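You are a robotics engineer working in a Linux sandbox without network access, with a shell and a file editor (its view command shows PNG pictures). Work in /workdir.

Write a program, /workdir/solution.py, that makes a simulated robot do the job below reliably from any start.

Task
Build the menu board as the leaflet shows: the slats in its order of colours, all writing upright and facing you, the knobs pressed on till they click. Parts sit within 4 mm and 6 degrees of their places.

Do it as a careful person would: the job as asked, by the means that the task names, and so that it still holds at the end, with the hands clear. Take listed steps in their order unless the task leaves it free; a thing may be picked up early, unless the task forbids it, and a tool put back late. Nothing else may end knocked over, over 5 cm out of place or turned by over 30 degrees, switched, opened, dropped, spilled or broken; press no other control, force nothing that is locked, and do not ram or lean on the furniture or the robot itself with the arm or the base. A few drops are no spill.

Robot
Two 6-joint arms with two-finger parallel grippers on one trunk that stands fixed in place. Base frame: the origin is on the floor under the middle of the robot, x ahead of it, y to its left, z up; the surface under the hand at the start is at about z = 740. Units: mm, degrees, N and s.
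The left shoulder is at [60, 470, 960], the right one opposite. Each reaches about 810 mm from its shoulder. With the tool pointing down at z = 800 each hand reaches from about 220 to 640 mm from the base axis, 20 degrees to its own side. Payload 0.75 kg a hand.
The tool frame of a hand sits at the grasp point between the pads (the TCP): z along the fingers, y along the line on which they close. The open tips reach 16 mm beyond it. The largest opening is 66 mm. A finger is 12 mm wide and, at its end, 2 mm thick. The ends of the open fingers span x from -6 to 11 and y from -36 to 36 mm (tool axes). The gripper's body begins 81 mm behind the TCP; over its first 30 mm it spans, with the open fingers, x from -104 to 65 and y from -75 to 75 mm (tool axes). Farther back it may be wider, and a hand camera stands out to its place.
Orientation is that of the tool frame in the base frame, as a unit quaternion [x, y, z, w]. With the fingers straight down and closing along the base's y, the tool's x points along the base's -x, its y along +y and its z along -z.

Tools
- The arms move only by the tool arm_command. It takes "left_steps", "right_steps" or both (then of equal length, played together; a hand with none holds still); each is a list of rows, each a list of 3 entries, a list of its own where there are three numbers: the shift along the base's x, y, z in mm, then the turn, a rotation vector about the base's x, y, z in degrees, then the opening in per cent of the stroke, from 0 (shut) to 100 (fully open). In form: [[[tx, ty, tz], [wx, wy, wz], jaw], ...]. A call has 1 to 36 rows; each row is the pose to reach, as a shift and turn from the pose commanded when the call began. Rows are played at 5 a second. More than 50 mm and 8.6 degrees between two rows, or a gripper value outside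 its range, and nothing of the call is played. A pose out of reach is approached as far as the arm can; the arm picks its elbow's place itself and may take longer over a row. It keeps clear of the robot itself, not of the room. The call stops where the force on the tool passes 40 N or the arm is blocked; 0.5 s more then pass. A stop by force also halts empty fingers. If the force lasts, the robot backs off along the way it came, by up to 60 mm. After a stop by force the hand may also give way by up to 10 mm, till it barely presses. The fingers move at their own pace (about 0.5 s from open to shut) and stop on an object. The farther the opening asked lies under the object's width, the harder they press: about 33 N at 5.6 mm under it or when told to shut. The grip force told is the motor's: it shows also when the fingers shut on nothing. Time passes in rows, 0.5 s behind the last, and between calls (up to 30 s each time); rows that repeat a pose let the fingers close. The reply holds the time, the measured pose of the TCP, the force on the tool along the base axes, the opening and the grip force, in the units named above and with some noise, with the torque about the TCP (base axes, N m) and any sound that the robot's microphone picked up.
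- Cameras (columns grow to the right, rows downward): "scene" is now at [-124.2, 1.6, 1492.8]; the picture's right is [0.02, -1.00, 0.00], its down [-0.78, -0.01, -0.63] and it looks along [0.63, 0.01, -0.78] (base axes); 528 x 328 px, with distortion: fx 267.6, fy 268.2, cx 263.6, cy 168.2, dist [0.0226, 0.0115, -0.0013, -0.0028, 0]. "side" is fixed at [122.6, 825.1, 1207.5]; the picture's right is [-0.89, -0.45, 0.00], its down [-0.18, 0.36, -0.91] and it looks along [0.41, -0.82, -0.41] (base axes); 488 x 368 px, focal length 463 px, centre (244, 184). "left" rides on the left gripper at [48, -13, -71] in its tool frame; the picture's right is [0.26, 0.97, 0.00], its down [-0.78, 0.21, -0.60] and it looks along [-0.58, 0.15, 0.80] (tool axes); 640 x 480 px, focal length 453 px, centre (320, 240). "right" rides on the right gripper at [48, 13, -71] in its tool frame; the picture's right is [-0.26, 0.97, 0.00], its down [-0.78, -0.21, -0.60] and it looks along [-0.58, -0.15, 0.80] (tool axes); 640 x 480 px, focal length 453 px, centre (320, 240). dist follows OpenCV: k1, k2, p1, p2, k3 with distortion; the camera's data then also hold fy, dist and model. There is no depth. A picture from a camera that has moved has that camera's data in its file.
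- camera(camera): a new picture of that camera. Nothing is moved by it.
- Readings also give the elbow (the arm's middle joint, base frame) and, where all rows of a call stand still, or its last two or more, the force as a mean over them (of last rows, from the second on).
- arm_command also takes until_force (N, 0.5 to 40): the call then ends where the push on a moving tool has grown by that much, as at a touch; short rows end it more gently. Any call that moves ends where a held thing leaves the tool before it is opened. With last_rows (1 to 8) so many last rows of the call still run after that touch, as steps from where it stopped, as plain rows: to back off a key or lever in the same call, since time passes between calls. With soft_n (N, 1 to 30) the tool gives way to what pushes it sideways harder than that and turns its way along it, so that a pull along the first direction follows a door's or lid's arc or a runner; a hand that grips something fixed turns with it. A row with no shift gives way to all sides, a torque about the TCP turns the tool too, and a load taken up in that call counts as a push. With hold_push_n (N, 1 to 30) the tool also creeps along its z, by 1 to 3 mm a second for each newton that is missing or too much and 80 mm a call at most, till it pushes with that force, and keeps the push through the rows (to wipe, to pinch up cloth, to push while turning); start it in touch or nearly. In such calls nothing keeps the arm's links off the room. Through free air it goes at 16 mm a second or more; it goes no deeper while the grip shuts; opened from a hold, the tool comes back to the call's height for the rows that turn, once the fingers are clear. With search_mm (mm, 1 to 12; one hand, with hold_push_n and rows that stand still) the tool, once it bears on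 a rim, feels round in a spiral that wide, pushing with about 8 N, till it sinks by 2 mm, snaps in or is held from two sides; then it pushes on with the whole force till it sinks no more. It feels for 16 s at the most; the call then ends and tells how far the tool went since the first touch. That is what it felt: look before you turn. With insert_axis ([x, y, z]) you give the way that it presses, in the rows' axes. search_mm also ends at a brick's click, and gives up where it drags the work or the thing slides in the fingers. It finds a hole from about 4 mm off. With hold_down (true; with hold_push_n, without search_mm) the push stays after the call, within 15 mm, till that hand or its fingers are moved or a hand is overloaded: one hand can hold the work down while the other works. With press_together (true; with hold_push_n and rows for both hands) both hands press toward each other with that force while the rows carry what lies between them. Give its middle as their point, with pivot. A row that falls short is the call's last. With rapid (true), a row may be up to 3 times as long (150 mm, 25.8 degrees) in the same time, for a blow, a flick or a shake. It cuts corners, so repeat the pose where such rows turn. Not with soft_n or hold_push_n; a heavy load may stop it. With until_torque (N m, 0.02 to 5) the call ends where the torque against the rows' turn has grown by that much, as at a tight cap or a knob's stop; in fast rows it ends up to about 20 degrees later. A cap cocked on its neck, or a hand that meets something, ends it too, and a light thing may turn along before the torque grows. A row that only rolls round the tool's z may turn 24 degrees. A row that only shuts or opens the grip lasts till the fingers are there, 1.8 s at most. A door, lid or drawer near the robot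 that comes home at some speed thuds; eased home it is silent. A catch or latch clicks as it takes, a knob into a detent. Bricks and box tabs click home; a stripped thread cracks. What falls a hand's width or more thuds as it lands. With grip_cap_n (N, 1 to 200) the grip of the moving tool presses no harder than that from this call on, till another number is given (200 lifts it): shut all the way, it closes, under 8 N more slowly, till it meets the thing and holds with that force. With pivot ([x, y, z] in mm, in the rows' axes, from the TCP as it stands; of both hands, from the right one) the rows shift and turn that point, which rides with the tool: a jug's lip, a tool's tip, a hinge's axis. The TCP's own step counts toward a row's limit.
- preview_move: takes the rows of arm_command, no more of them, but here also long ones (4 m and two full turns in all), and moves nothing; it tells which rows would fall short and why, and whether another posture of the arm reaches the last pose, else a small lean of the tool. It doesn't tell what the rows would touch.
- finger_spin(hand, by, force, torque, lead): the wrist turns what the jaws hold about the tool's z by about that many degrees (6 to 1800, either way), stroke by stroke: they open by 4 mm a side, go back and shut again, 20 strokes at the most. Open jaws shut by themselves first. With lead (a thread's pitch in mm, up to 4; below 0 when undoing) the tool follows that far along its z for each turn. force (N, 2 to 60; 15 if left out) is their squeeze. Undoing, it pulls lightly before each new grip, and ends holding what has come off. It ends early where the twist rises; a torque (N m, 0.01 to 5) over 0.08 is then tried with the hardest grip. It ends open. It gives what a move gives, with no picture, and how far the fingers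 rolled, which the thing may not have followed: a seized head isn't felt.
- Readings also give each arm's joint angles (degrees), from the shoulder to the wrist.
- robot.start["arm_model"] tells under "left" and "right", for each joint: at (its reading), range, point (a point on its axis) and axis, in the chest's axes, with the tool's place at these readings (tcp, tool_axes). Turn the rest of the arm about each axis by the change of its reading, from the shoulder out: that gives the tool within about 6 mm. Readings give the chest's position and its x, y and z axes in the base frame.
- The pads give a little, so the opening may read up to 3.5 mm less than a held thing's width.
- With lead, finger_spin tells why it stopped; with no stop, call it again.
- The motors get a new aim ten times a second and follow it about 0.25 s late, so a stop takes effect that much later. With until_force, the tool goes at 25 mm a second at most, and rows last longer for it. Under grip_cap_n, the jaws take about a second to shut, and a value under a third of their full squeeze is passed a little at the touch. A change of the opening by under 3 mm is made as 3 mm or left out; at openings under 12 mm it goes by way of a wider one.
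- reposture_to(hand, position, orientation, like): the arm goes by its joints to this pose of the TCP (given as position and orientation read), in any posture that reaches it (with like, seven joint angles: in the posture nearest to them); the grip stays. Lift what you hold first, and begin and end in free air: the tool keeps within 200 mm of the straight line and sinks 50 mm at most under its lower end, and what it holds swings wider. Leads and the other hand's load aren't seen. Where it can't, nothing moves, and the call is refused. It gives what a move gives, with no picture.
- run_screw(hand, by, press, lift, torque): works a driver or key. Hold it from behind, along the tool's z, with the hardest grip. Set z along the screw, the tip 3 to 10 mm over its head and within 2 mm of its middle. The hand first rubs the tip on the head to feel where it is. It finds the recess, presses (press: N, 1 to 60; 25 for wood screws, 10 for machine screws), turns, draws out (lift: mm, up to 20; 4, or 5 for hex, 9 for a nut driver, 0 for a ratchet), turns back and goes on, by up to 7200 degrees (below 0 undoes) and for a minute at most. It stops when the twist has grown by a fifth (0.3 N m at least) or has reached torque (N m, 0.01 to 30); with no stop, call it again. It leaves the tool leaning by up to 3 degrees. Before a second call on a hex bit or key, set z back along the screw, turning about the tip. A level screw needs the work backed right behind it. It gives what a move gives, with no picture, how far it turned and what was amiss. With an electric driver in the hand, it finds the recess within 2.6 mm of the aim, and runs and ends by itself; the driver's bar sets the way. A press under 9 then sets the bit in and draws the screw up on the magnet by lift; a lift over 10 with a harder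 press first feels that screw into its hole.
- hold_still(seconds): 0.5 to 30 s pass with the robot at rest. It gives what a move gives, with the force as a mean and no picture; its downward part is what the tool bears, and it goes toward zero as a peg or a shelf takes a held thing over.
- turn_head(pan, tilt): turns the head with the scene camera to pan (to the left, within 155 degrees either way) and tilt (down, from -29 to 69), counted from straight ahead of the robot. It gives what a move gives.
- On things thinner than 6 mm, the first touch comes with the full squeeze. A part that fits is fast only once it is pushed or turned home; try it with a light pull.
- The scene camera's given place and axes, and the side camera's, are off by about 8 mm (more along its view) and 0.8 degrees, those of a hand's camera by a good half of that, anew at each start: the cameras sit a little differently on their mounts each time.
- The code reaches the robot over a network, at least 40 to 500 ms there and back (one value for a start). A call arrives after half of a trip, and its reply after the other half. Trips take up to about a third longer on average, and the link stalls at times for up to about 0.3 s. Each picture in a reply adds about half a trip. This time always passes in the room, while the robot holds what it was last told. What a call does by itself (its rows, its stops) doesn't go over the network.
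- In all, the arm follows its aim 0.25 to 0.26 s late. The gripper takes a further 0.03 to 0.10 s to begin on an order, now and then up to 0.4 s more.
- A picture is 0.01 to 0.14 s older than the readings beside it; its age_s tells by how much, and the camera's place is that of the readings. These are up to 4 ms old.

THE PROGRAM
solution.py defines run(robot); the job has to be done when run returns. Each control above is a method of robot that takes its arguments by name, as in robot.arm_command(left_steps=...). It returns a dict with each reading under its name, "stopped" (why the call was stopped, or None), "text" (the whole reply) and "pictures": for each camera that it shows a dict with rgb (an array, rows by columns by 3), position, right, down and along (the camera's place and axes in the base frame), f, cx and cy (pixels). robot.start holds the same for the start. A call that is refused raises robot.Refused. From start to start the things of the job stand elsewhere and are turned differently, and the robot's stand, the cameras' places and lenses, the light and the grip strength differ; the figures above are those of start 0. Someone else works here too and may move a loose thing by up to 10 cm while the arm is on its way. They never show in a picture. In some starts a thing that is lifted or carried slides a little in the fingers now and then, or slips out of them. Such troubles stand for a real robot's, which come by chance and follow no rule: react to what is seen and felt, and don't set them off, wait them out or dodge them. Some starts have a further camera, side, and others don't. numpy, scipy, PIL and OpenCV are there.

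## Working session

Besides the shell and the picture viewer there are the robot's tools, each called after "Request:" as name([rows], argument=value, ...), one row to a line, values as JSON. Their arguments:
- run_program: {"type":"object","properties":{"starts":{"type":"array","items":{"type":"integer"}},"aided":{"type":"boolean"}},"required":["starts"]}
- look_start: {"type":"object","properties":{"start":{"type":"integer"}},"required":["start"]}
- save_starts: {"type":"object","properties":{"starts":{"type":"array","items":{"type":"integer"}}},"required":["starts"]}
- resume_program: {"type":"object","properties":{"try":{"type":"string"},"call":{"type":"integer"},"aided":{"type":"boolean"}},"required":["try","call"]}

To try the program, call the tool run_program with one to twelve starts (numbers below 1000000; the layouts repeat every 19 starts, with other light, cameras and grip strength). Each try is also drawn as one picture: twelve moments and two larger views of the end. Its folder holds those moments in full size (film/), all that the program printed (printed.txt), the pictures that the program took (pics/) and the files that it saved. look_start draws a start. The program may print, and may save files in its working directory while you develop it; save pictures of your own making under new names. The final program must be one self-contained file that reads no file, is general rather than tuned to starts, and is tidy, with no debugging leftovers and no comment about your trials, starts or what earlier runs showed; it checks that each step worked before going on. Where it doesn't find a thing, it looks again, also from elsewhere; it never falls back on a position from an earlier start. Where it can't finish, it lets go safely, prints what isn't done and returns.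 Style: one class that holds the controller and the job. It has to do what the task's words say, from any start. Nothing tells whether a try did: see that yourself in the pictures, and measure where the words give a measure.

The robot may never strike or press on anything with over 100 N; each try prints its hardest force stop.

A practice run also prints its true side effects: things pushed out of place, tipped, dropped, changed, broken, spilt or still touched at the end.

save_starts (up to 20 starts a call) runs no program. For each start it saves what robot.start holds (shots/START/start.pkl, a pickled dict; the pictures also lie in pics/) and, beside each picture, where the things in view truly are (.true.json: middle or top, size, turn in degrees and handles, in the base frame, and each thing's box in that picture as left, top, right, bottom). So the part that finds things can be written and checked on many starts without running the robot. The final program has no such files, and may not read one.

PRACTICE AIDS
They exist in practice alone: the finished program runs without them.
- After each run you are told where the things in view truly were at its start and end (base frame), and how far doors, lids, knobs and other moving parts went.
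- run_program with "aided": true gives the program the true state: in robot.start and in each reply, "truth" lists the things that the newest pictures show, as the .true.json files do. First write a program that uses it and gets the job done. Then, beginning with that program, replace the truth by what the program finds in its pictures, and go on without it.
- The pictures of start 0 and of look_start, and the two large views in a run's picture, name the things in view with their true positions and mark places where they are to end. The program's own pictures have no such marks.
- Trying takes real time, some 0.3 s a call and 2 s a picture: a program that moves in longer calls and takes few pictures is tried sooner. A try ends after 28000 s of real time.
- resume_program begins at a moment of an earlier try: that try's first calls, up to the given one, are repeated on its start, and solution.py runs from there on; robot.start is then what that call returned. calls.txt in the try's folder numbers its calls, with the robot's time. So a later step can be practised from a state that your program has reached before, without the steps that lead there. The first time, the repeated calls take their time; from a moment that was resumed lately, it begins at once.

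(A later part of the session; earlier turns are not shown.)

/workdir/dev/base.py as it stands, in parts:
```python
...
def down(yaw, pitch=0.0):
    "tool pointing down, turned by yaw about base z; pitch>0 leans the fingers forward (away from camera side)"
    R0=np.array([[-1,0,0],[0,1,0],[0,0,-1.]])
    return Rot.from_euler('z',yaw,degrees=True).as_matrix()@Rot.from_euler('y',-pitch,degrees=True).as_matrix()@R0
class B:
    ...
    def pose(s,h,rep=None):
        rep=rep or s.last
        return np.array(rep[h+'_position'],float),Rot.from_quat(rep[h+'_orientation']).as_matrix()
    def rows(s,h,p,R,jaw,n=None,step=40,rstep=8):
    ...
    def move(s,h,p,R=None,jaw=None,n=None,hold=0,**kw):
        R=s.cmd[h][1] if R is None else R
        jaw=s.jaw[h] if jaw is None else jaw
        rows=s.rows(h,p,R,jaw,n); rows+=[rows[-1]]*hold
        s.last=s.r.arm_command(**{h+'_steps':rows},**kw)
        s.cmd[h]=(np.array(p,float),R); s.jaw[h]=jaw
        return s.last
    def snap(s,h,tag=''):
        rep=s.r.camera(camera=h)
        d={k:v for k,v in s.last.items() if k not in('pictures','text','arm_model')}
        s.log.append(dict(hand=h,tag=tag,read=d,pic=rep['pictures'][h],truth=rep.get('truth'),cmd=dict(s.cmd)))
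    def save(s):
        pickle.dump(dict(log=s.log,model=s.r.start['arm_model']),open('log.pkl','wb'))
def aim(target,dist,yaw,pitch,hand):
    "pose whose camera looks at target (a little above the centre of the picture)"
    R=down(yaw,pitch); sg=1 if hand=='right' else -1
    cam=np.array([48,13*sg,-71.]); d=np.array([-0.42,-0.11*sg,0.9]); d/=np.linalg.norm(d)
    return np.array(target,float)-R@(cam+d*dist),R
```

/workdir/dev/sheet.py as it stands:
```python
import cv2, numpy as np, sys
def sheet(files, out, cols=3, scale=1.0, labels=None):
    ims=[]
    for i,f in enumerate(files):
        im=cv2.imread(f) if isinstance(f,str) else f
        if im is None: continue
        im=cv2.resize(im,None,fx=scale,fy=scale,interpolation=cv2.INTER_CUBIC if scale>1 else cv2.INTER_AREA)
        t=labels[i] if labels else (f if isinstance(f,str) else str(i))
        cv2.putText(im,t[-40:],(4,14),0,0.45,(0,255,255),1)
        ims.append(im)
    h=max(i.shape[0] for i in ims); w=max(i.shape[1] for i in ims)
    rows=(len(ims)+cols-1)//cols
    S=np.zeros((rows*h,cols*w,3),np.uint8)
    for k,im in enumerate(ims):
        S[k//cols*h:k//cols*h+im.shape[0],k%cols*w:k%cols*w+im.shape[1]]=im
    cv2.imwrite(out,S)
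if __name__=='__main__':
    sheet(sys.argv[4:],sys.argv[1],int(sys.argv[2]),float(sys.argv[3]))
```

View /workdir/dev/a.png

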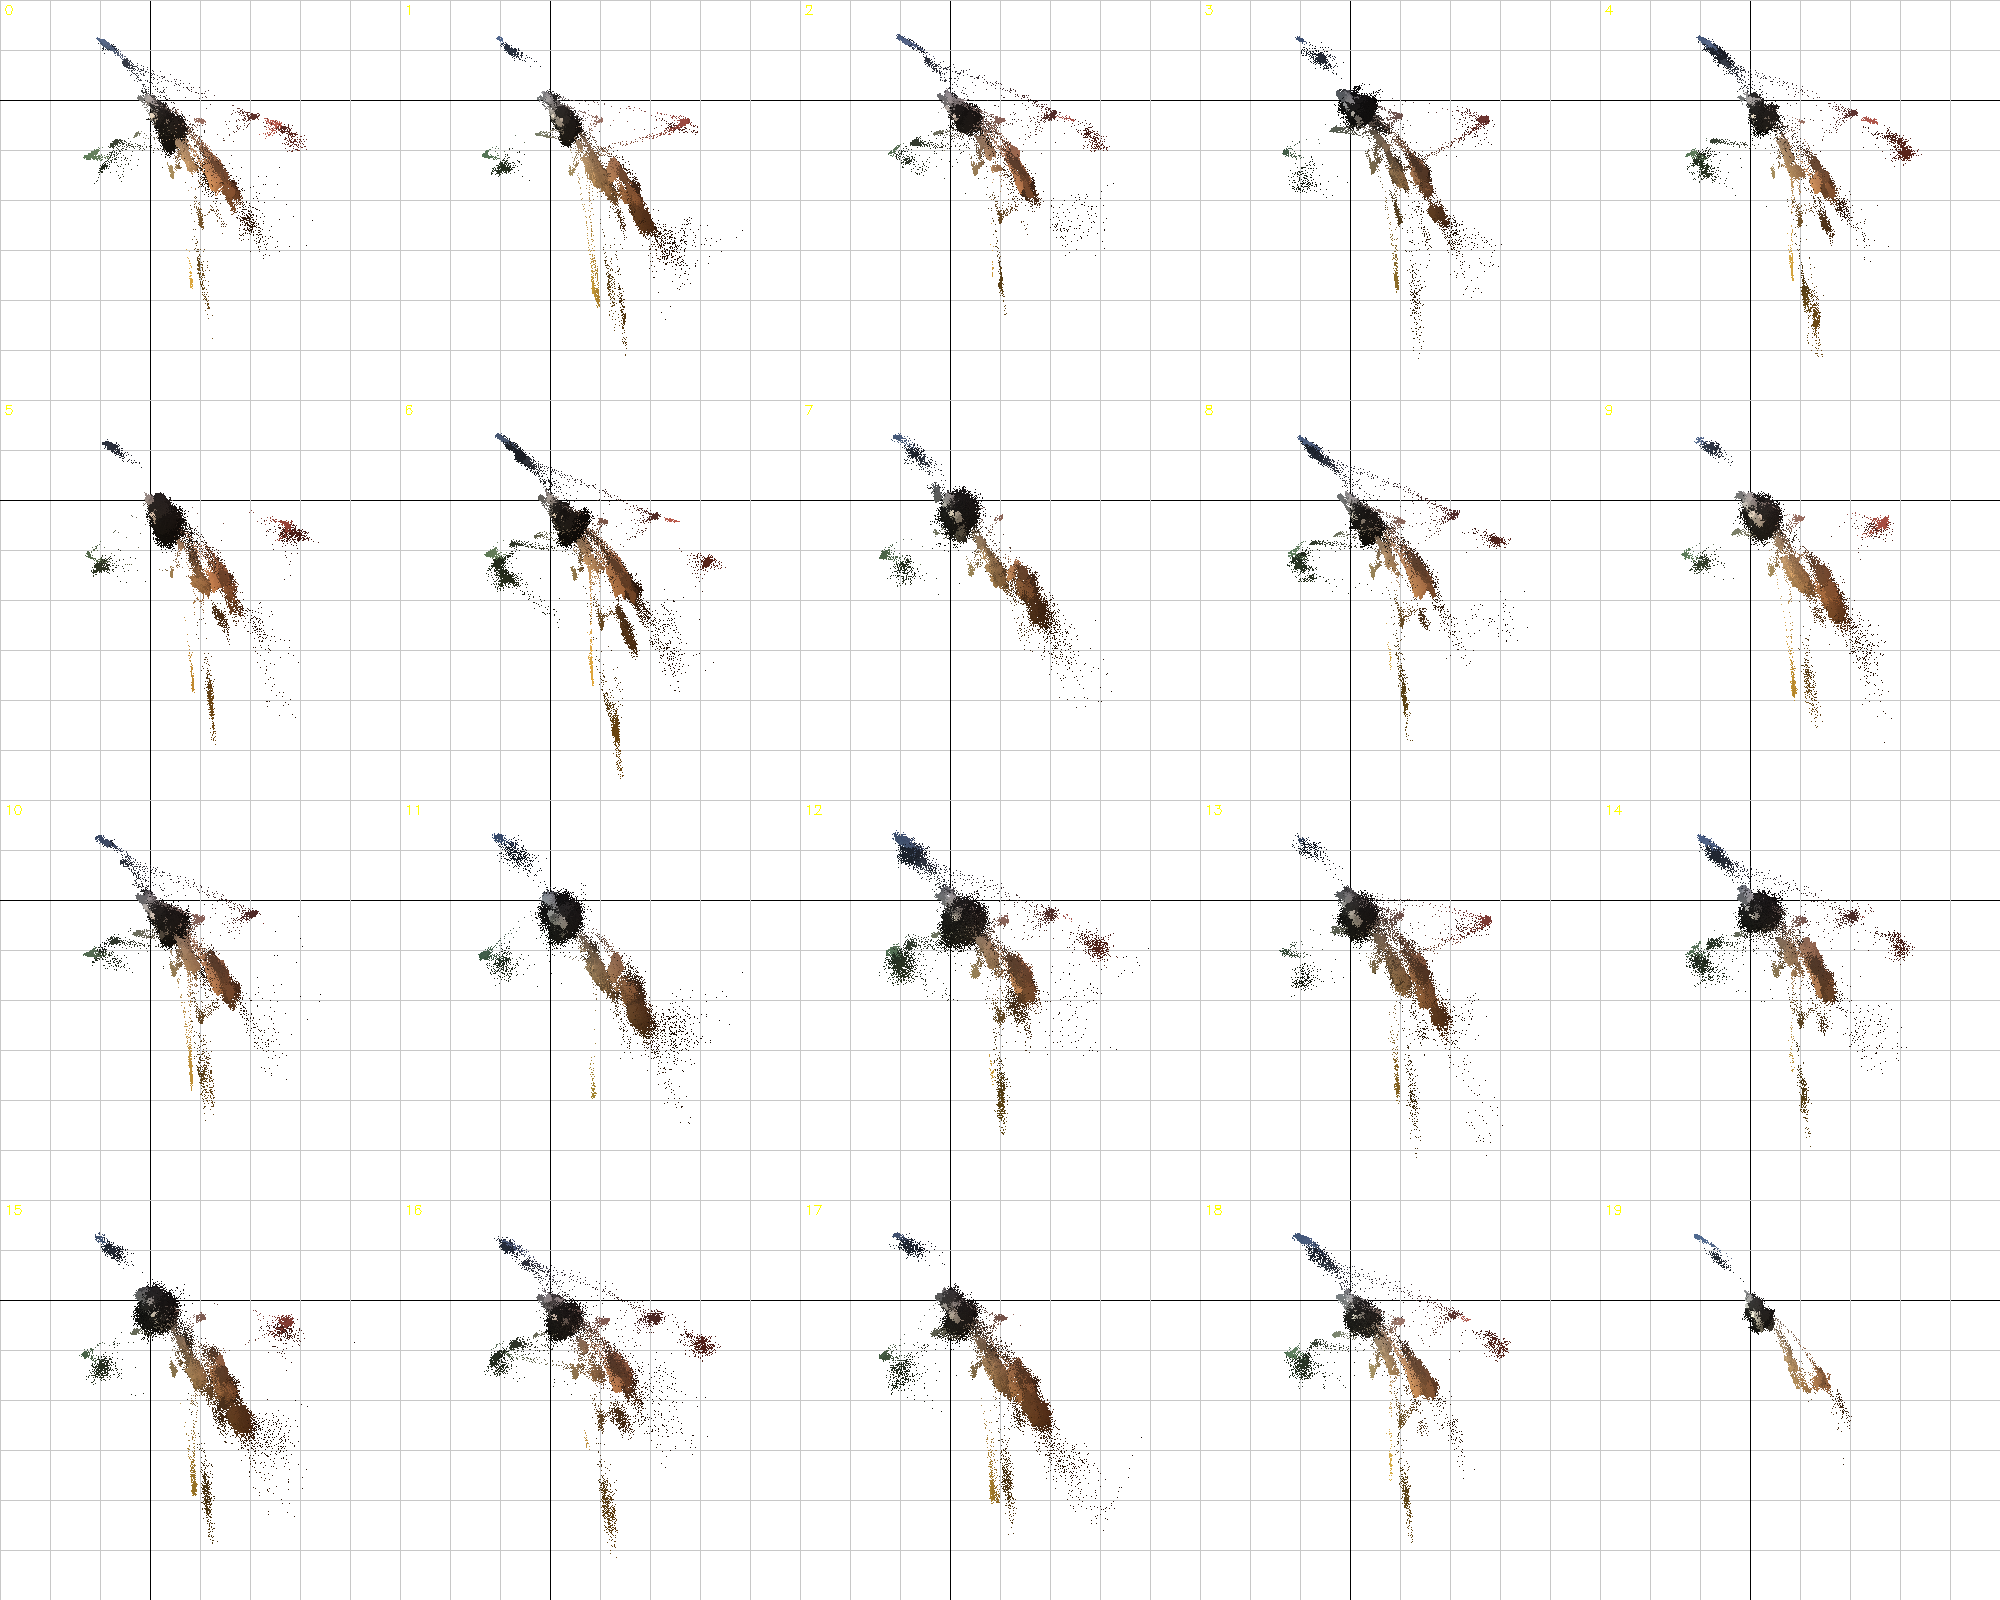

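View /workdir/dev/b.png

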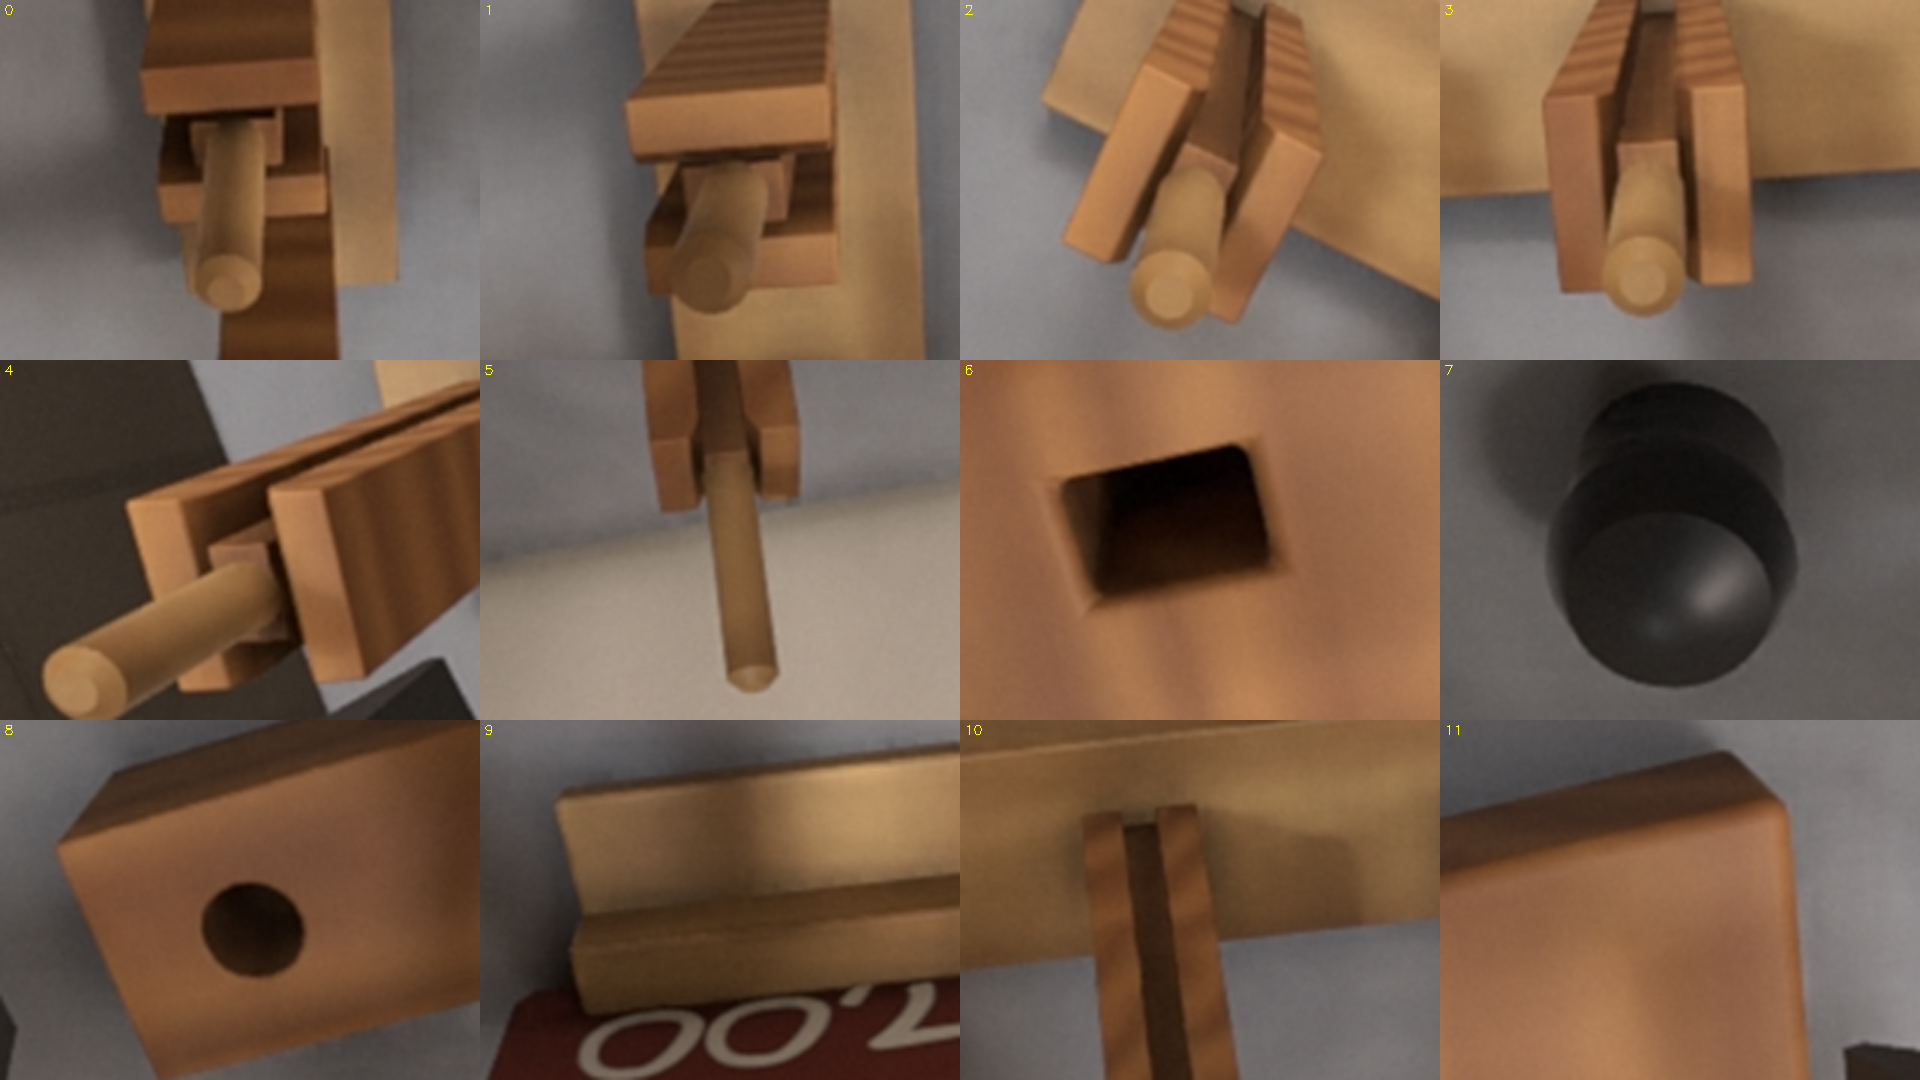

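```bash
cd /workdir; cat > dev/geo.py <<'E'
import itertools
from types import SimpleNamespace as NS
import cv2
import numpy as np
from scipy.spatial import ConvexHull
from scipy.spatial.transform import Rotation as Rot

WOOD, YELLOW, BLUE, RED, GREEN, DARK = range(6)

def rot(v):
    return cv2.Rodrigues(np.asarray(v, float))[0]
def rotvec(R):
    return Rot.from_matrix(R).as_rotvec()
def frame(p=(0, 0, 0), R=None):
    T = np.eye(4); T[:3, 3] = p
    if R is not None: T[:3, :3] = R
    return T
def rz(deg): return rot([0, 0, np.radians(deg)])
def inv(T): return frame(-T[:3, :3].T @ T[:3, 3], T[:3, :3].T)
def apply(T, P): return np.asarray(P, float) @ T[:3, :3].T + T[:3, 3]

def solid(points, paint):
    points = np.array(points, float)
    hull = ConvexHull(points)
    eq = hull.equations
    edges = [(*np.delete(hull.simplices[f], k), f, g) for f, near in enumerate(hull.neighbors)
             for k, g in enumerate(near) if g > f and eq[f, :3] @ eq[g, :3] < 0.99999]
    middle = points.mean(0)
    return NS(points=points, faces=eq, edges=np.array(edges), planes=np.unique(eq.round(6), axis=0), paint=paint,
              middle=middle, radius=np.linalg.norm(points - middle, axis=1).max())
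def box(x, y, z, paint, bevel=0.0):
    corners = np.array(list(itertools.product(x, y, z)), float)
    if bevel:
        inward = np.sign(corners.mean(0) - corners) * bevel
        corners = np.vstack([corners + inward * m for m in 1 - np.eye(3)])
    return solid(corners, paint)
def turned(profile, paint, x=0.0, n=16):
    a = np.arange(n) * 2 * np.pi / n
    return solid([(x + r * np.cos(t), r * np.sin(t), z) for r, z in profile for t in a], paint)

def whiteness(rgb):
    f = cv2.GaussianBlur(rgb.astype(np.float32), (0, 0), 1.5)[::3, ::3].reshape(-1, 3) + 4
    uv = np.log(f[:, ::2] / f[:, 1:2])[f.mean(1) > 60]
    white = np.zeros(2)
    for radius in (0.25, 0.12, 0.07, 0.07):
        white = np.median(uv[np.linalg.norm(uv - white, axis=1) < radius], axis=0)
    return white
def ramp(x, lo, hi): return np.clip((x - lo) / (hi - lo), 0, 1)
def paints(rgb, white):
    f = cv2.GaussianBlur(rgb.astype(np.float32), (0, 0), 0.8) + 4
    u = np.log(f[..., 0] / f[..., 1]) - white[0]
    v = np.log(f[..., 2] / f[..., 1]) - white[1]
    light = f.mean(2)
    s, hue = np.hypot(u, v) * ramp(light, 10, 34), np.degrees(np.arctan2(v, u))
    band = lambda mid, half: ramp(np.abs((hue - mid + 180) % 360 - 180), half + 4, half - 4)
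    return np.stack([band(-51, 18) * ramp(s, 0.2, 0.36), band(-80, 11) * ramp(s, 0.4, 0.6), band(125, 35) * ramp(s, 0.08, 0.2),
                     band(-8, 22) * ramp(s, 0.25, 0.45), band(-135, 32) * ramp(s, 0.15, 0.3), -np.log(light) / 0.7]).astype(np.float32)

def project(view, X):
    c = (X - view.T[:3, 3]) @ view.T[:3, :3]
    xy = c[:, :2] / np.maximum(c[:, 2:], 1.0)
    if view.dist is not None:
        k1, k2, p1, p2, k3 = view.dist
        x, y = xy.T; r2 = np.minimum(x * x + y * y, 4)
        g = 1 + r2 * (k1 + r2 * (k2 + r2 * k3))
        xy = np.stack([x * g + 2 * p1 * x * y + p2 * (r2 + 2 * x * x), y * g + p1 * (r2 + 2 * y * y) + 2 * p2 * x * y], 1)
    return xy * view.f + view.c, c[:, 2]

def cast(eye, rays, placed):
    "distance (in ray lengths) and index of the first solid that each ray meets"
    best, which = np.full(len(rays), np.inf), np.full(len(rays), -1)
    unit = rays / np.linalg.norm(rays, axis=1, keepdims=True)
    for k, (s, T) in enumerate(placed):
        o = (eye - T[:3, 3]) @ T[:3, :3]
        to = T[:3, :3] @ (s.middle - o)
        i = np.flatnonzero(to @ to - np.maximum(unit @ to, 0) ** 2 < s.radius ** 2)
        if not len(i): continue
        slope = rays[i] @ (T[:3, :3] @ s.planes[:, :3].T)
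        t = -(s.planes[:, :3] @ o + s.planes[:, 3]) / np.where(np.abs(slope) < 1e-9, 1e-9, slope)
        near, far = np.where(slope < 0, t, -np.inf).max(1), np.where(slope >= 0, t, np.inf).min(1)
        hit = (near < far) & (near > 0) & (near < best[i])
        best[i[hit]], which[i[hit]] = near[hit], k
    return best, which

def outline(view, placed, spacing=6.0):
    eye, out = view.T[:3, 3], []
    h, w = view.rgb.shape[:2]
    for k, (s, T) in enumerate(placed):
        o = (eye - T[:3, 3]) @ T[:3, :3]
        front = s.faces[:, :3] @ o + s.faces[:, 3] > 0
        e = s.edges[front[s.edges[:, 2]] != front[s.edges[:, 3]]]
        if not len(e): continue
        V = apply(T, s.points)
        A, B = V[e[:, 0]], V[e[:, 1]]
        depth = np.maximum(((A + B) / 2 - eye) @ view.T[:3, 2], 40)
        side = np.cross(A - eye, B - eye)
        size = np.linalg.norm(side, axis=1)
        n = np.round(size / np.linalg.norm((A + B) / 2 - eye, axis=1) / depth * view.f[0] / spacing + np.arange(len(e)) * 0.618 % 1 - 0.5).astype(int)
        i = np.repeat(np.arange(len(e)), n)
        if not len(i): continue
        t = (np.arange(len(i)) - np.repeat(np.cumsum(n) - n, n) + 0.5) / n[i]
        side = side / size[:, None] * -np.sign(side @ (apply(T, s.middle) - eye))[:, None]
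        out.append(np.column_stack([A[i] + t[:, None] * (B - A)[i], side[i], np.full(len(i), k), e[i, 0], e[i, 1], t]))
    if not out: return None
    out = np.vstack(out)
    px, z = project(view, out[:, :3])
    ok = (z > 20) & (px > 4).all(1) & (px < (w - 5, h - 5)).all(1)
    out, px, z = out[ok], px[ok], z[ok]
    X, side, k = out[:, :3], out[:, 3:6], out[:, 6].astype(int)
    n = side @ view.T[:3, :2]
    n /= np.linalg.norm(n, axis=1, keepdims=True)
    step = side * (z / view.f[0])[:, None]
    paint = np.array([s.paint for s, _ in placed] + [-1])
    t_in, k_in = cast(eye, X - 1.5 * step - eye, placed)
    t_out, k_out = cast(eye, X + 3.0 * step - eye, placed)
    ok = (k_in == k) & (t_out > 0.97)
    return NS(X=X[ok], px=px[ok], n=n[ok], z=z[ok], solid=k[ok], paint=paint[k[ok]], behind=paint[k_out[ok]], src=out[ok, 7:])

def sample(img, px):
    px = px.astype(np.float32)
    return cv2.remap(img, px[..., 0], px[..., 1], cv2.INTER_LINEAR, borderMode=cv2.BORDER_REPLICATE)

def measure(view, o, reach):
    "offset along the normal of the matching edge for each point; nan where there is none"
    R = int(np.ceil(np.max(reach))) + 4
    s = np.arange(-R, R + 0.1, 0.5)
    pts = o.px[:, None] + s[None, :, None] * o.n[:, None]
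    along = o.n[:, None, ::-1] * (1, -1)
    prof = np.zeros(pts.shape[:2], np.float32)
    for c in np.unique(o.paint):
        m = o.paint == c
        prof[m] = sample(view.maps[c], pts[m])
    rgb = sum(sample(view.rgbf, pts + k * along) for k in (-1.5, 0, 1.5)) / 3
    step = np.zeros_like(prof)
    step[:, 4:-4] = prof[:, :-8] - prof[:, 8:]
    fine = np.zeros_like(prof)
    fine[:, 2:-2] = prof[:, :-4] - prof[:, 4:]
    reach = np.broadcast_to(reach, len(prof))[:, None]
    score = (np.minimum(step, 1) + 0.5 * np.minimum(fine, 1)) * (1 - 0.3 * (s / reach) ** 2) * (np.abs(s) <= reach)
    j = score.argmax(1).clip(7, len(s) - 8)
    r = np.arange(len(j))
    good = step[r, j] > 0.4
    win = rgb[r[:, None], j[:, None] + np.arange(-5, 6)]
    d = win[:, :2].mean(1) - win[:, -2:].mean(1)
    g = np.einsum('nkc,nc->nk', win[:, :-1] - win[:, 1:], d)
    g = np.maximum(g - 0.35 * g.max(1, keepdims=True), 0)
    off = s[j] + (g @ (np.arange(10) - 4.5)) / (g.sum(1) + 1e-6) * 0.5
    good &= np.linalg.norm(d, axis=1) > 8
    return np.where(good, off, np.nan)

def make_view(pic, white=None):
    T = frame(pic['position'], Rot.from_matrix(np.array([pic['right'], pic['down'], pic['along']]).T).as_matrix())
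    rgb = pic['rgb']
    return NS(T=T, told=T.copy(), f=np.array([pic['f'], pic.get('fy', pic['f'])]), c=np.array([pic['cx'], pic['cy']]) - 0.5, dist=pic.get('dist'),
              rgb=rgb, rgbf=rgb.astype(np.float32), maps=paints(rgb, whiteness(rgb) if white is None else white))

def point_jac(view, X):
    "pixel shift (n,2,6) of points under a twist (shift, turn about the base origin)"
    c = (X - view.T[:3, 3]) @ view.T[:3, :3]
    D = (view.T[:3, :2].T[None] - (c[:, :2] / c[:, 2:])[:, :, None] * view.T[:3, 2]) * (view.f / c[:, 2:])[:, :, None]
    return np.concatenate([D, np.cross(X[:, None], D)], 2)
def twist(T, d):
    R = rot(d[3:]); p = T[:3, 3]
    return frame(p + d[:3] + np.cross(d[3:], p), R @ T[:3, :3])
E
cat > dev/shapes.py <<'E'
from geo import *
DIM=dict(fb=1.0,h0=-125.,h1=45.,h2=125.,hx=6.5,hy=8.5,rb=0.3,rh=5.,body0=-73.,body1=55.,gw=4.,flare=5.5,flz=8.,web=5.5,pin=4.,
  prl=105.,prw=25.,prh=26.,drl=118.,drw=50.,srl=118.,srw=20.,rib=9.,ribh=13.,k0=9.,k1=11.5,k2=9.5,kz0=8.,kz1=15.,kz2=22.,kz3=25.5)
def shapes(d):
    S={}
    H=(d['h0'],d['h1'],d['h2'])
    S['foot']=[box((-150,150),(-45,45),(-15,15),WOOD,d['fb'])]+[box((x-d['hx'],x+d['hx']),(-d['hy'],d['hy']),(15,15.05),DARK) for x in H]
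    S['rail']=[box((-140,140),(-14,14),(-13,13),WOOD,d['rb'])]+[turned([(d['rh'],13),(d['rh'],13.05)],DARK,x) for x in H]
    cheek=lambda g:solid([(x,g*y,z) for x in(-12,12) for y,z in((12,d['body0']),(12,d['body1']),(d['flare'],d['body1']),(d['gw'],d['body1']-d['flz']),(d['gw'],d['body0']))],WOOD)
    S['post']=[cheek(1),cheek(-1),box((-d['web'],d['web']),(-d['gw'],d['gw']),(d['body0'],d['body1']),WOOD),turned([(d['pin'],d['body1']),(d['pin'],91),(d['pin']-1.5,93)],WOOD)]
    for c in (YELLOW,BLUE,RED,GREEN):
        S['dish',c]=[box((-77.5,77.5),(-3,3),(-16,16),c)]
        S['price',c]=[box((-32.5,32.5),(-3,3),(-16,16),c)]
    S['post rack']=[box((-d['prw'],d['prw']),(-d['prl'],d['prl']),(0,d['prh']),WOOD)]
    for n,l,w in(('dish rack',d['drl'],d['drw']),('price rack',d['srl'],d['srw'])):
        S[n]=[box((-w,w),(-l,l),(0,5),WOOD)]+[box((-w,w),(y-d['rib'],y+d['rib']),(5,d['ribh']),WOOD) for y in(-90,-30,30,90)]
    S['knob']=[turned([(d['k0'],-13),(d['k0'],d['kz0']-13)],DARK),turned([(d['k0'],d['kz0']-13),(d['k1'],d['kz1']-13),(d['k2'],d['kz2']-13),(3,d['kz3']-13)],DARK)]
    return S
def scene_from_truth(truth):
    P=[];by={}
    for t in truth: by.setdefault(t['name'],[]).append(t)
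    T=lambda t:frame(t['centre'],rz(t['yaw']))
    for t in by.get('menu board foot',[]):P.append(['foot',T(t)])
    for t in by.get('top rail',[]):P.append(['rail',T(t)])
    for t in by.get('post knob',[]):P.append(['knob',T(t)])
    for t in by.get('grooved post',[]):P.append(['post',T(t)])
    for n in('dish','price'):
        for t,c in zip(by[n+' slat'],(YELLOW,BLUE,RED,GREEN)):P.append([(n,c),T(t)])
    for n,k in(('dish rack','dish slat'),('price rack','price slat'),('post rack','grooved post')):
        c=np.mean([t['centre'] for t in by[k]],0);c[2]=740
        P.append([n,frame(c,rz(by[k][0]['yaw']))])
    return P
def finger_mask(view):
    L=cv2.GaussianBlur(view.rgbf.mean(2),(0,0),1.5)
    m=((L<0.5*np.percentile(L,75))&(view.maps[:5].max(0)<0.3)).astype(np.uint8)
    m=cv2.morphologyEx(m,cv2.MORPH_OPEN,np.ones((7,7)))
    n,lab,st,_=cv2.connectedComponentsWithStats(m)
    m=np.isin(lab,[i for i in range(1,n) if st[i,4]>6000]).astype(np.uint8)
    return cv2.dilate(m,np.ones((15,15)))
def overlay(view,o,off=None,scale=1):
    im=cv2.resize(view.rgb[:,:,::-1].copy(),None,fx=scale,fy=scale,interpolation=cv2.INTER_CUBIC)
    for i,p in enumerate(o.px):
        c=(255,255,0) if off is None else (0,0,255) if np.isnan(off[i]) else (0,255,0) if abs(off[i])<1 else (255,0,255)
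        q=(p+0.5)*scale-0.5
        cv2.circle(im,(int(round(q[0]*16)),int(round(q[1]*16))),16,c,-1,cv2.LINE_AA,4)
    return im
def sub(o,m): return NS(**{k:v[m] for k,v in vars(o).items()})
def coarse(view,placed,mask,span=70):
    o=outline(view,placed,9); o=sub(o,(o.paint!=o.behind)&(o.paint!=DARK))
    maps=np.array([cv2.GaussianBlur(m,(0,0),2.5) for m in view.maps[:5]])
    best=(-1,)
    g=np.arange(-span,span+1,4); sh=np.stack(np.meshgrid(g,g),-1).reshape(-1,1,2)
    for a in np.radians(np.arange(-7.5,8,1.5)):
        R=np.array([[np.cos(a),-np.sin(a)],[np.sin(a),np.cos(a)]]); p=(o.px-view.c)@R.T+view.c
        def look(q):
            q=np.round(q).astype(int); ins=(q[...,0]>=0)&(q[...,0]<640)&(q[...,1]>=0)&(q[...,1]<480)
            x=q[...,0].clip(0,639);y=q[...,1].clip(0,479)
            return maps[o.paint,y,x],ins&(mask[y,x]==0)
        a1,m1=look(p+sh-4*o.n);a2,m2=look(p+sh+4*o.n)
        sc=((a1-a2)*m1*m2).sum(1);k=sc.argmax()
        if sc[k]>best[0]:best=(sc[k],a,sh[k,0])
    _,a,s=best
    view.T[:3,:3]=view.T[:3,:3]@rot([s[1]/453,-s[0]/453,0])@rot([0,0,-a])
def observe(view,placed,mask,reach,spacing=6):
    o=outline(view,placed,spacing); q=o.px.astype(int)
    o=sub(o,(o.paint!=o.behind)&(mask[q[:,1],q[:,0]]==0))
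    return o,measure(view,o,reach)
def fit_cam(view,placed,mask,reaches=(16,12,8,6,4,3,2.5)):
    for reach in reaches:
        o,off=observe(view,placed,mask,reach); ok=~np.isnan(off)
        J=-np.einsum('ni,nij->nj',o.n,point_jac(view,o.X))[ok]; r=off[ok]; d=np.zeros(6)
        p=view.T[:3,3]; A=np.eye(6);A[:3,3:]=np.cross(np.eye(3),p).T
        Pi=A.T@np.diag([1/8**2]*3+[1/0.03**2]*3)@A
        for it in range(6):
            w=1/(1+((r-J@d)/(reach*0.25))**2)/(reach*0.25)**2*0.2
            d=np.linalg.solve(J.T@(J*w[:,None])+Pi,J.T@(w*r))
        view.T=twist(view.T,d)
    return o,off
E
cat > dev/t1.py <<'E'
import pickle,time
from shapes import *
from sheet import sheet
np.set_printoptions(precision=2,suppress=True,linewidth=160)
L=pickle.load(open('../runs/003_start0/log.pkl','rb'))['log']
S=shapes(DIM);P=scene_from_truth(L[0]['truth'])
placed=[(s,T) for n,T in P for s in S[n]]
ims=[]
for i,l in enumerate(L[:21]):
    t=time.time()
    v=make_view(l['pic']);m=finger_mask(v);coarse(v,placed,m);o,off=fit_cam(v,placed,m)
    print(i,l['hand'],v.T[:3,3]-v.told[:3,3],np.degrees(rotvec(v.T[:3,:3]@v.told[:3,:3].T)),len(off),np.mean(np.abs(off)<1).round(2),round(time.time()-t,2))
    ims.append(overlay(v,o,off))
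sheet([ims[i] for i in(0,3,5,6,7,10,12,13,17)],'a.png',3,1)
E
cd dev; python3 t1.py
```

```text
0 right [-7.5   3.88  1.83] [-0.24 -2.77  3.01] 262 0.56 0.29
1 right [-7.22  3.86 -3.43] [-0.33 -3.4   3.07] 303 0.44 0.29
2 right [-8.42  2.95 -2.52] [-0.33 -4.23  3.28] 190 0.37 0.21
3 right [-2.19  8.75  5.85] [-1.66 -2.5   2.29] 159 0.53 0.21
4 right [-4.81  5.35  8.57] [ 1.62 -2.4   2.76] 336 0.62 0.3
5 right [-4.58 15.06 -1.11] [-0.73 -1.31  3.26] 292 0.71 0.27
6 right [-6.26  5.91  6.77] [ 0.63 -1.71  2.8 ] 331 0.65 0.33
7 right [-12.29   7.25   2.3 ] [-0.17 -3.2   2.99] 252 0.66 0.25
8 right [-9.09  2.66  2.05] [ 1.08 -2.66  3.02] 204 0.86 0.16
9 right [-9.45  4.6   2.93] [ 0.12 -3.14  2.94] 177 0.9 0.17
10 right [-7.88  8.59  3.15] [ 0.36 -1.77  2.61] 253 0.77 0.25
11 right [-13.11   8.17   4.73] [ 1.26 -1.56  3.21] 340 0.93 0.31
12 right [-9.34  3.82  5.32] [ 1.81 -1.04  3.38] 180 0.83 0.18
13 right [-7.69  5.85  5.32] [ 0.2  -1.8   3.35] 309 0.56 0.32
14 right [-10.     7.83   6.08] [ 0.94 -1.91  2.99] 277 0.77 0.34
15 right [-8.51  7.05  4.93] [ 0.88 -1.72  2.93] 265 0.76 0.31
16 right [-8.99  7.68  5.62] [ 0.9  -1.83  2.78] 374 0.74 0.36
17 left [ 2.18 -1.43  6.05] [1.22 1.58 2.84] 335 0.72 0.3
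18 left [-1.15 -2.62  6.98] [1.91 1.56 2.94] 366 0.73 0.34
19 left [1.52 5.37 8.49] [1.94 1.14 2.96] 550 0.67 0.42
20 left [-2.19  4.04  2.17] [1.16 3.18 0.79] 368 0.78 0.25
```

View /workdir/dev/a.png

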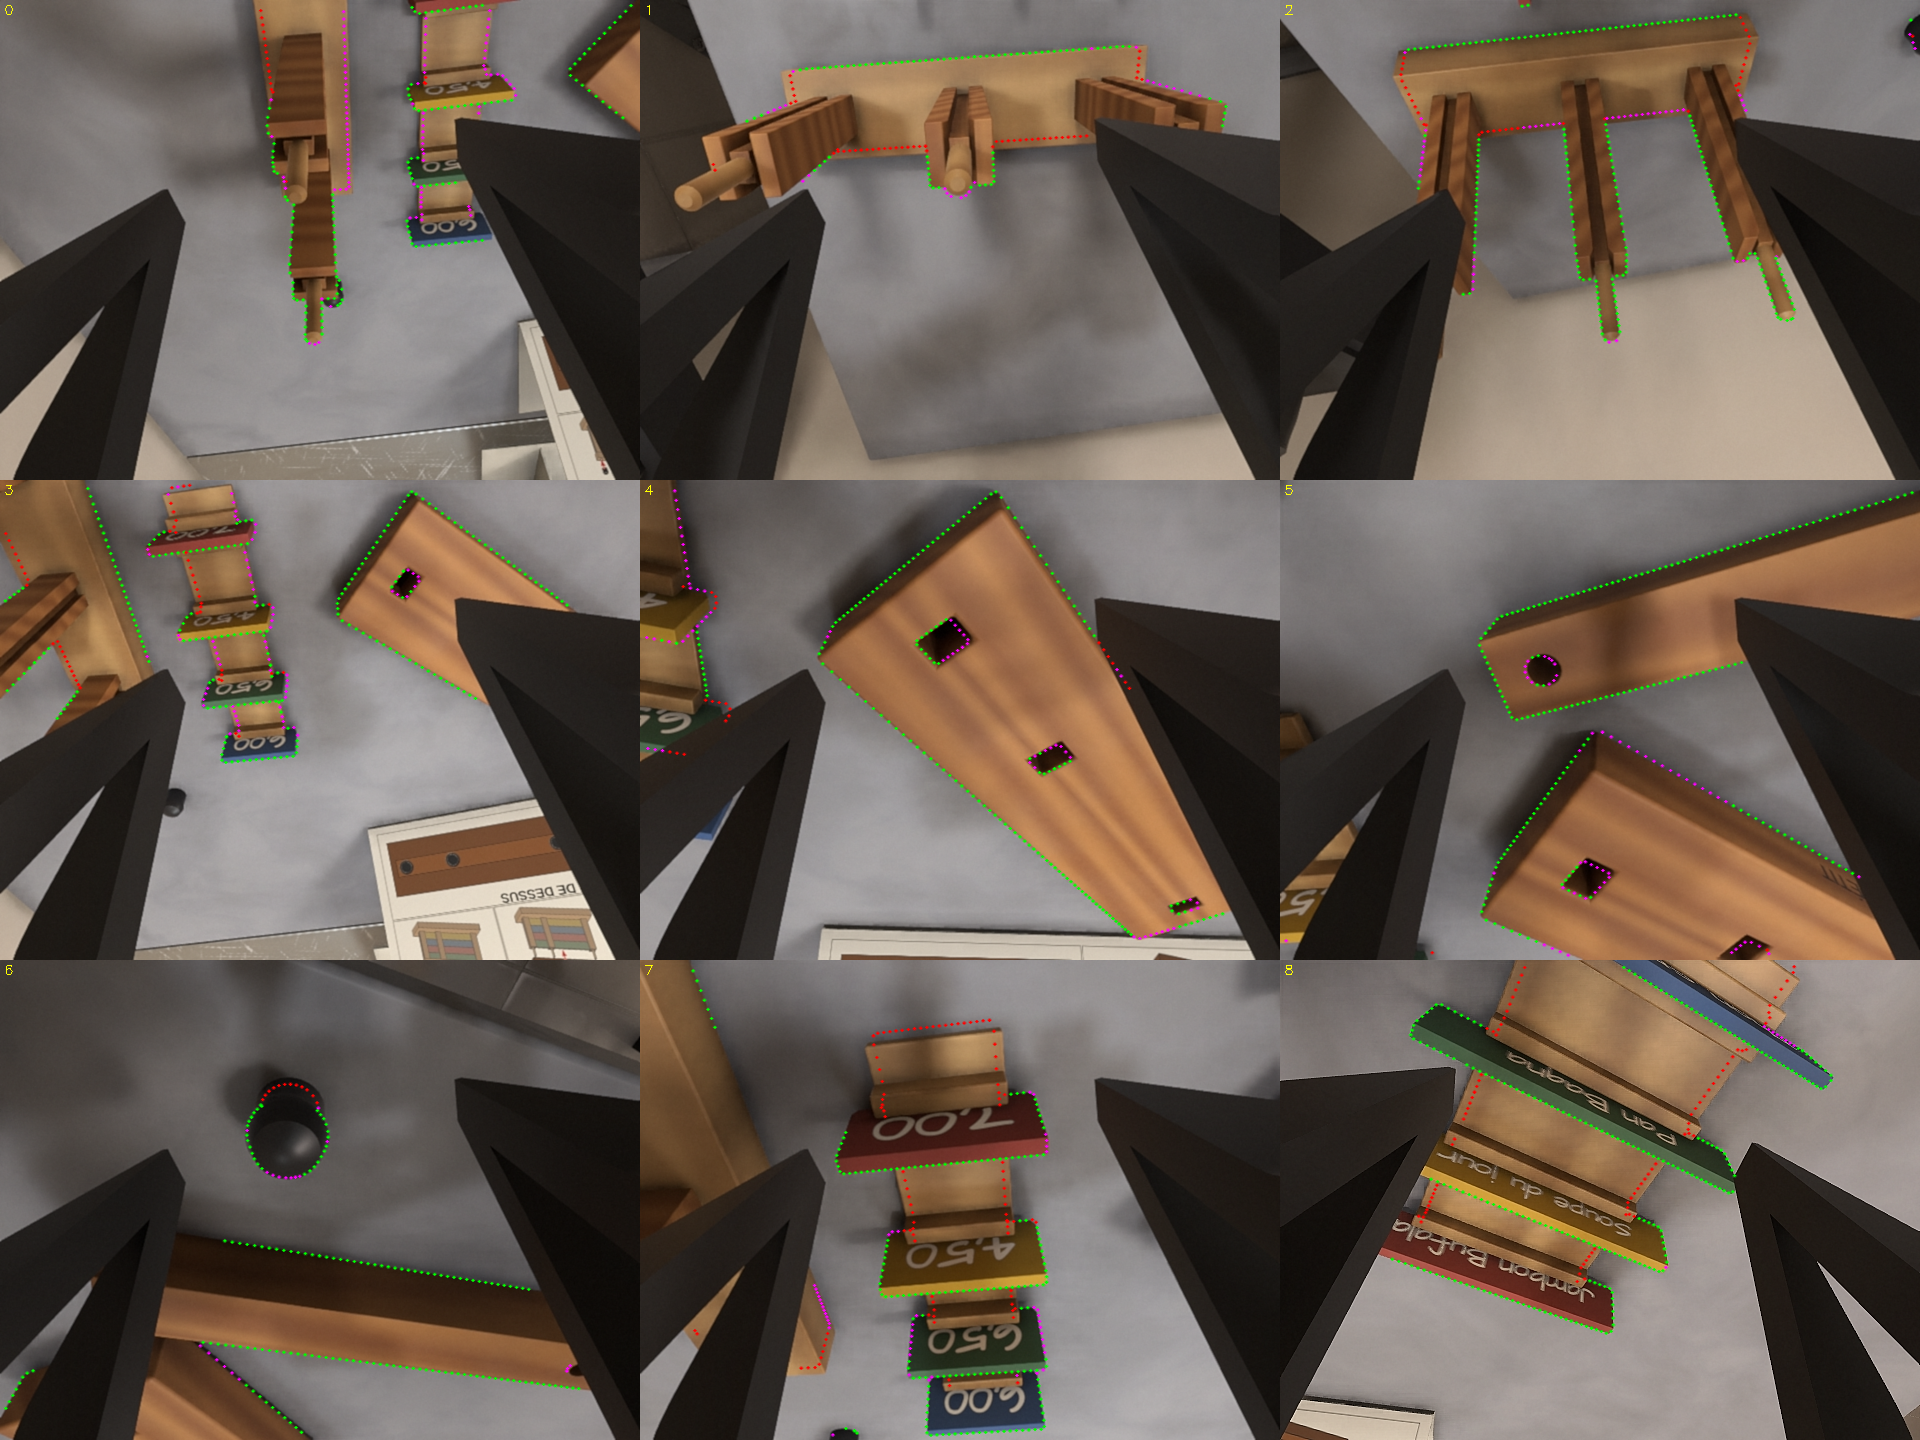

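```bash
cd /workdir; cat >> dev/base.py <<'E'
def wrist_ok(h,p,R,lim=585):
    w=p-200*R[:,2]; return 250<np.linalg.norm(w-[60,470 if h=='left' else -470,960])<lim
E
cat dev/base.py > solution.py; cat >> solution.py <<'E'
def run(robot):
    b=B(robot)
    truth=robot.start['truth']
    rng=np.random.default_rng(1)
    posts=np.array([t['centre'] for t in truth if t['name']=='grooved post'])
    def go(h,p,R,tag='',jaw=None):
        r=b.move(h,p,R,jaw=jaw,hold=2)
        if r['stopped']: print(tag,r['stopped'])
        b.snap(h,tag)
    b.move('left',[280,450,1050],down(0))
    for h in('right','left'):
        sg=1 if h=='left' else -1
        names=('menu board foot','top rail','dish slat') if h=='left' else ('menu board foot','top rail','price slat','grooved post')
        T=[t['centre'] for t in truth if t['name'] in names]+[t['centre'] for t in truth if t['name'] in names[:2]]*3
        n=0
        while n<36:
            c=np.array(T[rng.integers(len(T))])+rng.uniform(-40,40,3)*[1,1,0]
            yaw=rng.uniform(-100,100)-sg*30
            p,R=aim(c,rng.uniform(260,400),yaw,rng.uniform(-15,25),h)
            if not wrist_ok(h,p,R) or p[0]<270 or p[0]>600: continue
            if p[2]<(975 if h=='right' else 890): continue
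            n+=1
            go(h,p,R,'r',jaw=[100,100,60,30,100,80,10,100][n%8])
            if n%6==0:
                for k in range(3):
                    d=rng.normal(size=3)*12; d[2]=abs(d[2])
                    b.move(h,p+d,Rot.from_rotvec(rng.normal(size=3)*5,degrees=True).as_matrix()@R)
                    go(h,p,R,'again')
        b.move(h,[280,450*sg,1050],down(0))
    b.save()
E
cat > dev/ba.py <<'E'
import pickle,sys
from shapes import *
from sheet import sheet
np.set_printoptions(precision=2,suppress=True,linewidth=160)
def ba(L,D,free,iters=(5,4,3,2.5,2),init=None,P=None):
    S=shapes(D);P=P or scene_from_truth(L[0]['truth']);P0=[T.copy() for n,T in P]
    V=[]
    for i,l in enumerate(L):
        v=make_view(l['pic']);v.mask=finger_mask(v);placed=[(s,T) for n,T in P for s in S[n]]
        if init is None: coarse(v,placed,v.mask);fit_cam(v,placed,v.mask)
        else: v.T=init[i]
        v.maps=v.maps.astype(np.float16); v.rgbf=None
        V.append(v)
    N=6*len(V)+3*len(P)+len(free);nb=6*len(V);nd=nb+3*len(P)
    for reach in iters:
        S=shapes(D);placed=[(s,T) for n,T in P for s in S[n]];owner=np.array([i for i,(n,T) in enumerate(P) for s in S[n]])
        dS=[shapes({**D,k:D[k]+0.01}) for k in free]
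        first=np.cumsum([0]+[len(s.points) for s,T in placed])
        dV=[np.vstack([(b.points-a.points)@T[:3,:3].T/0.01 for n,T in P for a,b in zip(S[n],S2[n])]) for S2 in dS]
        H=np.zeros((N,N));g=np.zeros(N);allr=[]
        for i,v in enumerate(V):
            m16=v.maps;v.maps=m16.astype(np.float32);v.rgbf=v.rgb.astype(np.float32)
            o,off=observe(v,placed,v.mask,reach);v.o,v.off=o,off;ok=~np.isnan(off);o=sub(o,ok);r=off[ok]
            v.maps=m16;v.rgbf=None
            Jt=np.einsum('ni,nij->nj',o.n,point_jac(v,o.X));J=np.zeros((len(r),N));J[:,6*i:6*i+6]=-Jt
            k=owner[o.solid];a=np.arange(len(r));C=np.array([T[:3,3] for n,T in P])[k]
            J[a,nb+3*k]=Jt[:,0];J[a,nb+3*k+1]=Jt[:,1];J[a,nb+3*k+2]=(Jt[:,:3]*np.cross([0,0,1],o.X-C)).sum(1)
            i0=first[o.solid]+o.src[:,0].astype(int);i1=first[o.solid]+o.src[:,1].astype(int);t=o.src[:,2:]
            for j,dv in enumerate(dV): J[:,nd+j]=(Jt[:,:3]*(dv[i0]*(1-t)+dv[i1]*t)).sum(1)
            w=1/(1+(r/(reach*0.3))**2)/0.5**2*0.3
            Hi=J.T@(J*w[:,None]);H+=Hi;g+=J.T@(w*r);allr.append(r)
            A=np.eye(6);A[:3,3:]=np.cross(np.eye(3),v.T[:3,3]).T
            Pi=A.T@np.diag([1/8**2]*3+[1/0.03**2]*3)@A
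            H[6*i:6*i+6,6*i:6*i+6]+=Pi
            v.cov=A@np.linalg.inv(Hi[6*i:6*i+6,6*i:6*i+6]+Pi)@A.T
        for k,(n,T) in enumerate(P):
            e=np.r_[P0[k][:2,3]-T[:2,3],rotvec(P0[k][:3,:3]@T[:3,:3].T)[2]];W=np.array([1/.3**2,1/.3**2,1/.005**2]);j=np.arange(3)+nb+3*k
            H[j,j]+=W;g[j]+=W*e
        j=np.arange(nd,N);H[j,j]+=1
        d=np.linalg.solve(H,g)
        for i,v in enumerate(V):v.T=twist(v.T,d[6*i:6*i+6])
        for k in range(len(P)):
            e=d[nb+3*k:nb+3*k+3];T=P[k][1];T[:2,3]+=e[:2];T[:3,:3]=rot([0,0,e[2]])@T[:3,:3]
        for j,k in enumerate(free):D[k]+=d[nd+j]
        print(reach,np.median(np.abs(np.concatenate(allr))))
    return V,P
if __name__=='__main__':
    L=pickle.load(open('../runs/003_start0/log.pkl','rb'))['log'][:21]
    D=dict(DIM,prl=110,prw=28,drw=54,srw=22.5,drl=115,srl=115,k0=10,hy=9,hx=7)
    V,P=ba(L,D,list(D),(6,6,5,4,3,2.5,2,2))
    print({k:round(float(v),2) for k,v in D.items()})
    sheet([overlay(V[i],V[i].o,V[i].off) for i in(0,3,5,8,10,12,13,17,20)],'a.png',3,1)
E
cd dev; python3 ba.py
```

```text
6 0.27333612024937315
6 0.2088135096096212
5 0.2000409753456476
4 0.19270396885106944
3 0.18661557734371292
2.5 0.17976067243177346
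2 0.17462250876367982
2 0.16980515539127064
{'fb': 1.55, 'h0': -123.83, 'h1': 45.79, 'h2': 124.37, 'hx': 6.72, 'hy': 9.5, 'rb': 0.36, 'rh': 5.22, 'body0': -73.0, 'body1': 55.77, 'gw': 3.74, 'flare': 5.55, 'flz': 5.07, 'web': 5.5, 'pin': 3.99, 'prl': 110.1, 'prw': 27.8, 'prh': 25.58, 'drl': 114.83, 'drw': 54.1, 'srl': 114.77, 'srw': 22.36, 'rib': 11.66, 'ribh': 15.23, 'k0': 10.35, 'k1': 11.26, 'k2': 9.4, 'kz0': 10.28, 'kz1': 16.16, 'kz2': 22.98, 'kz3': 25.59}
```

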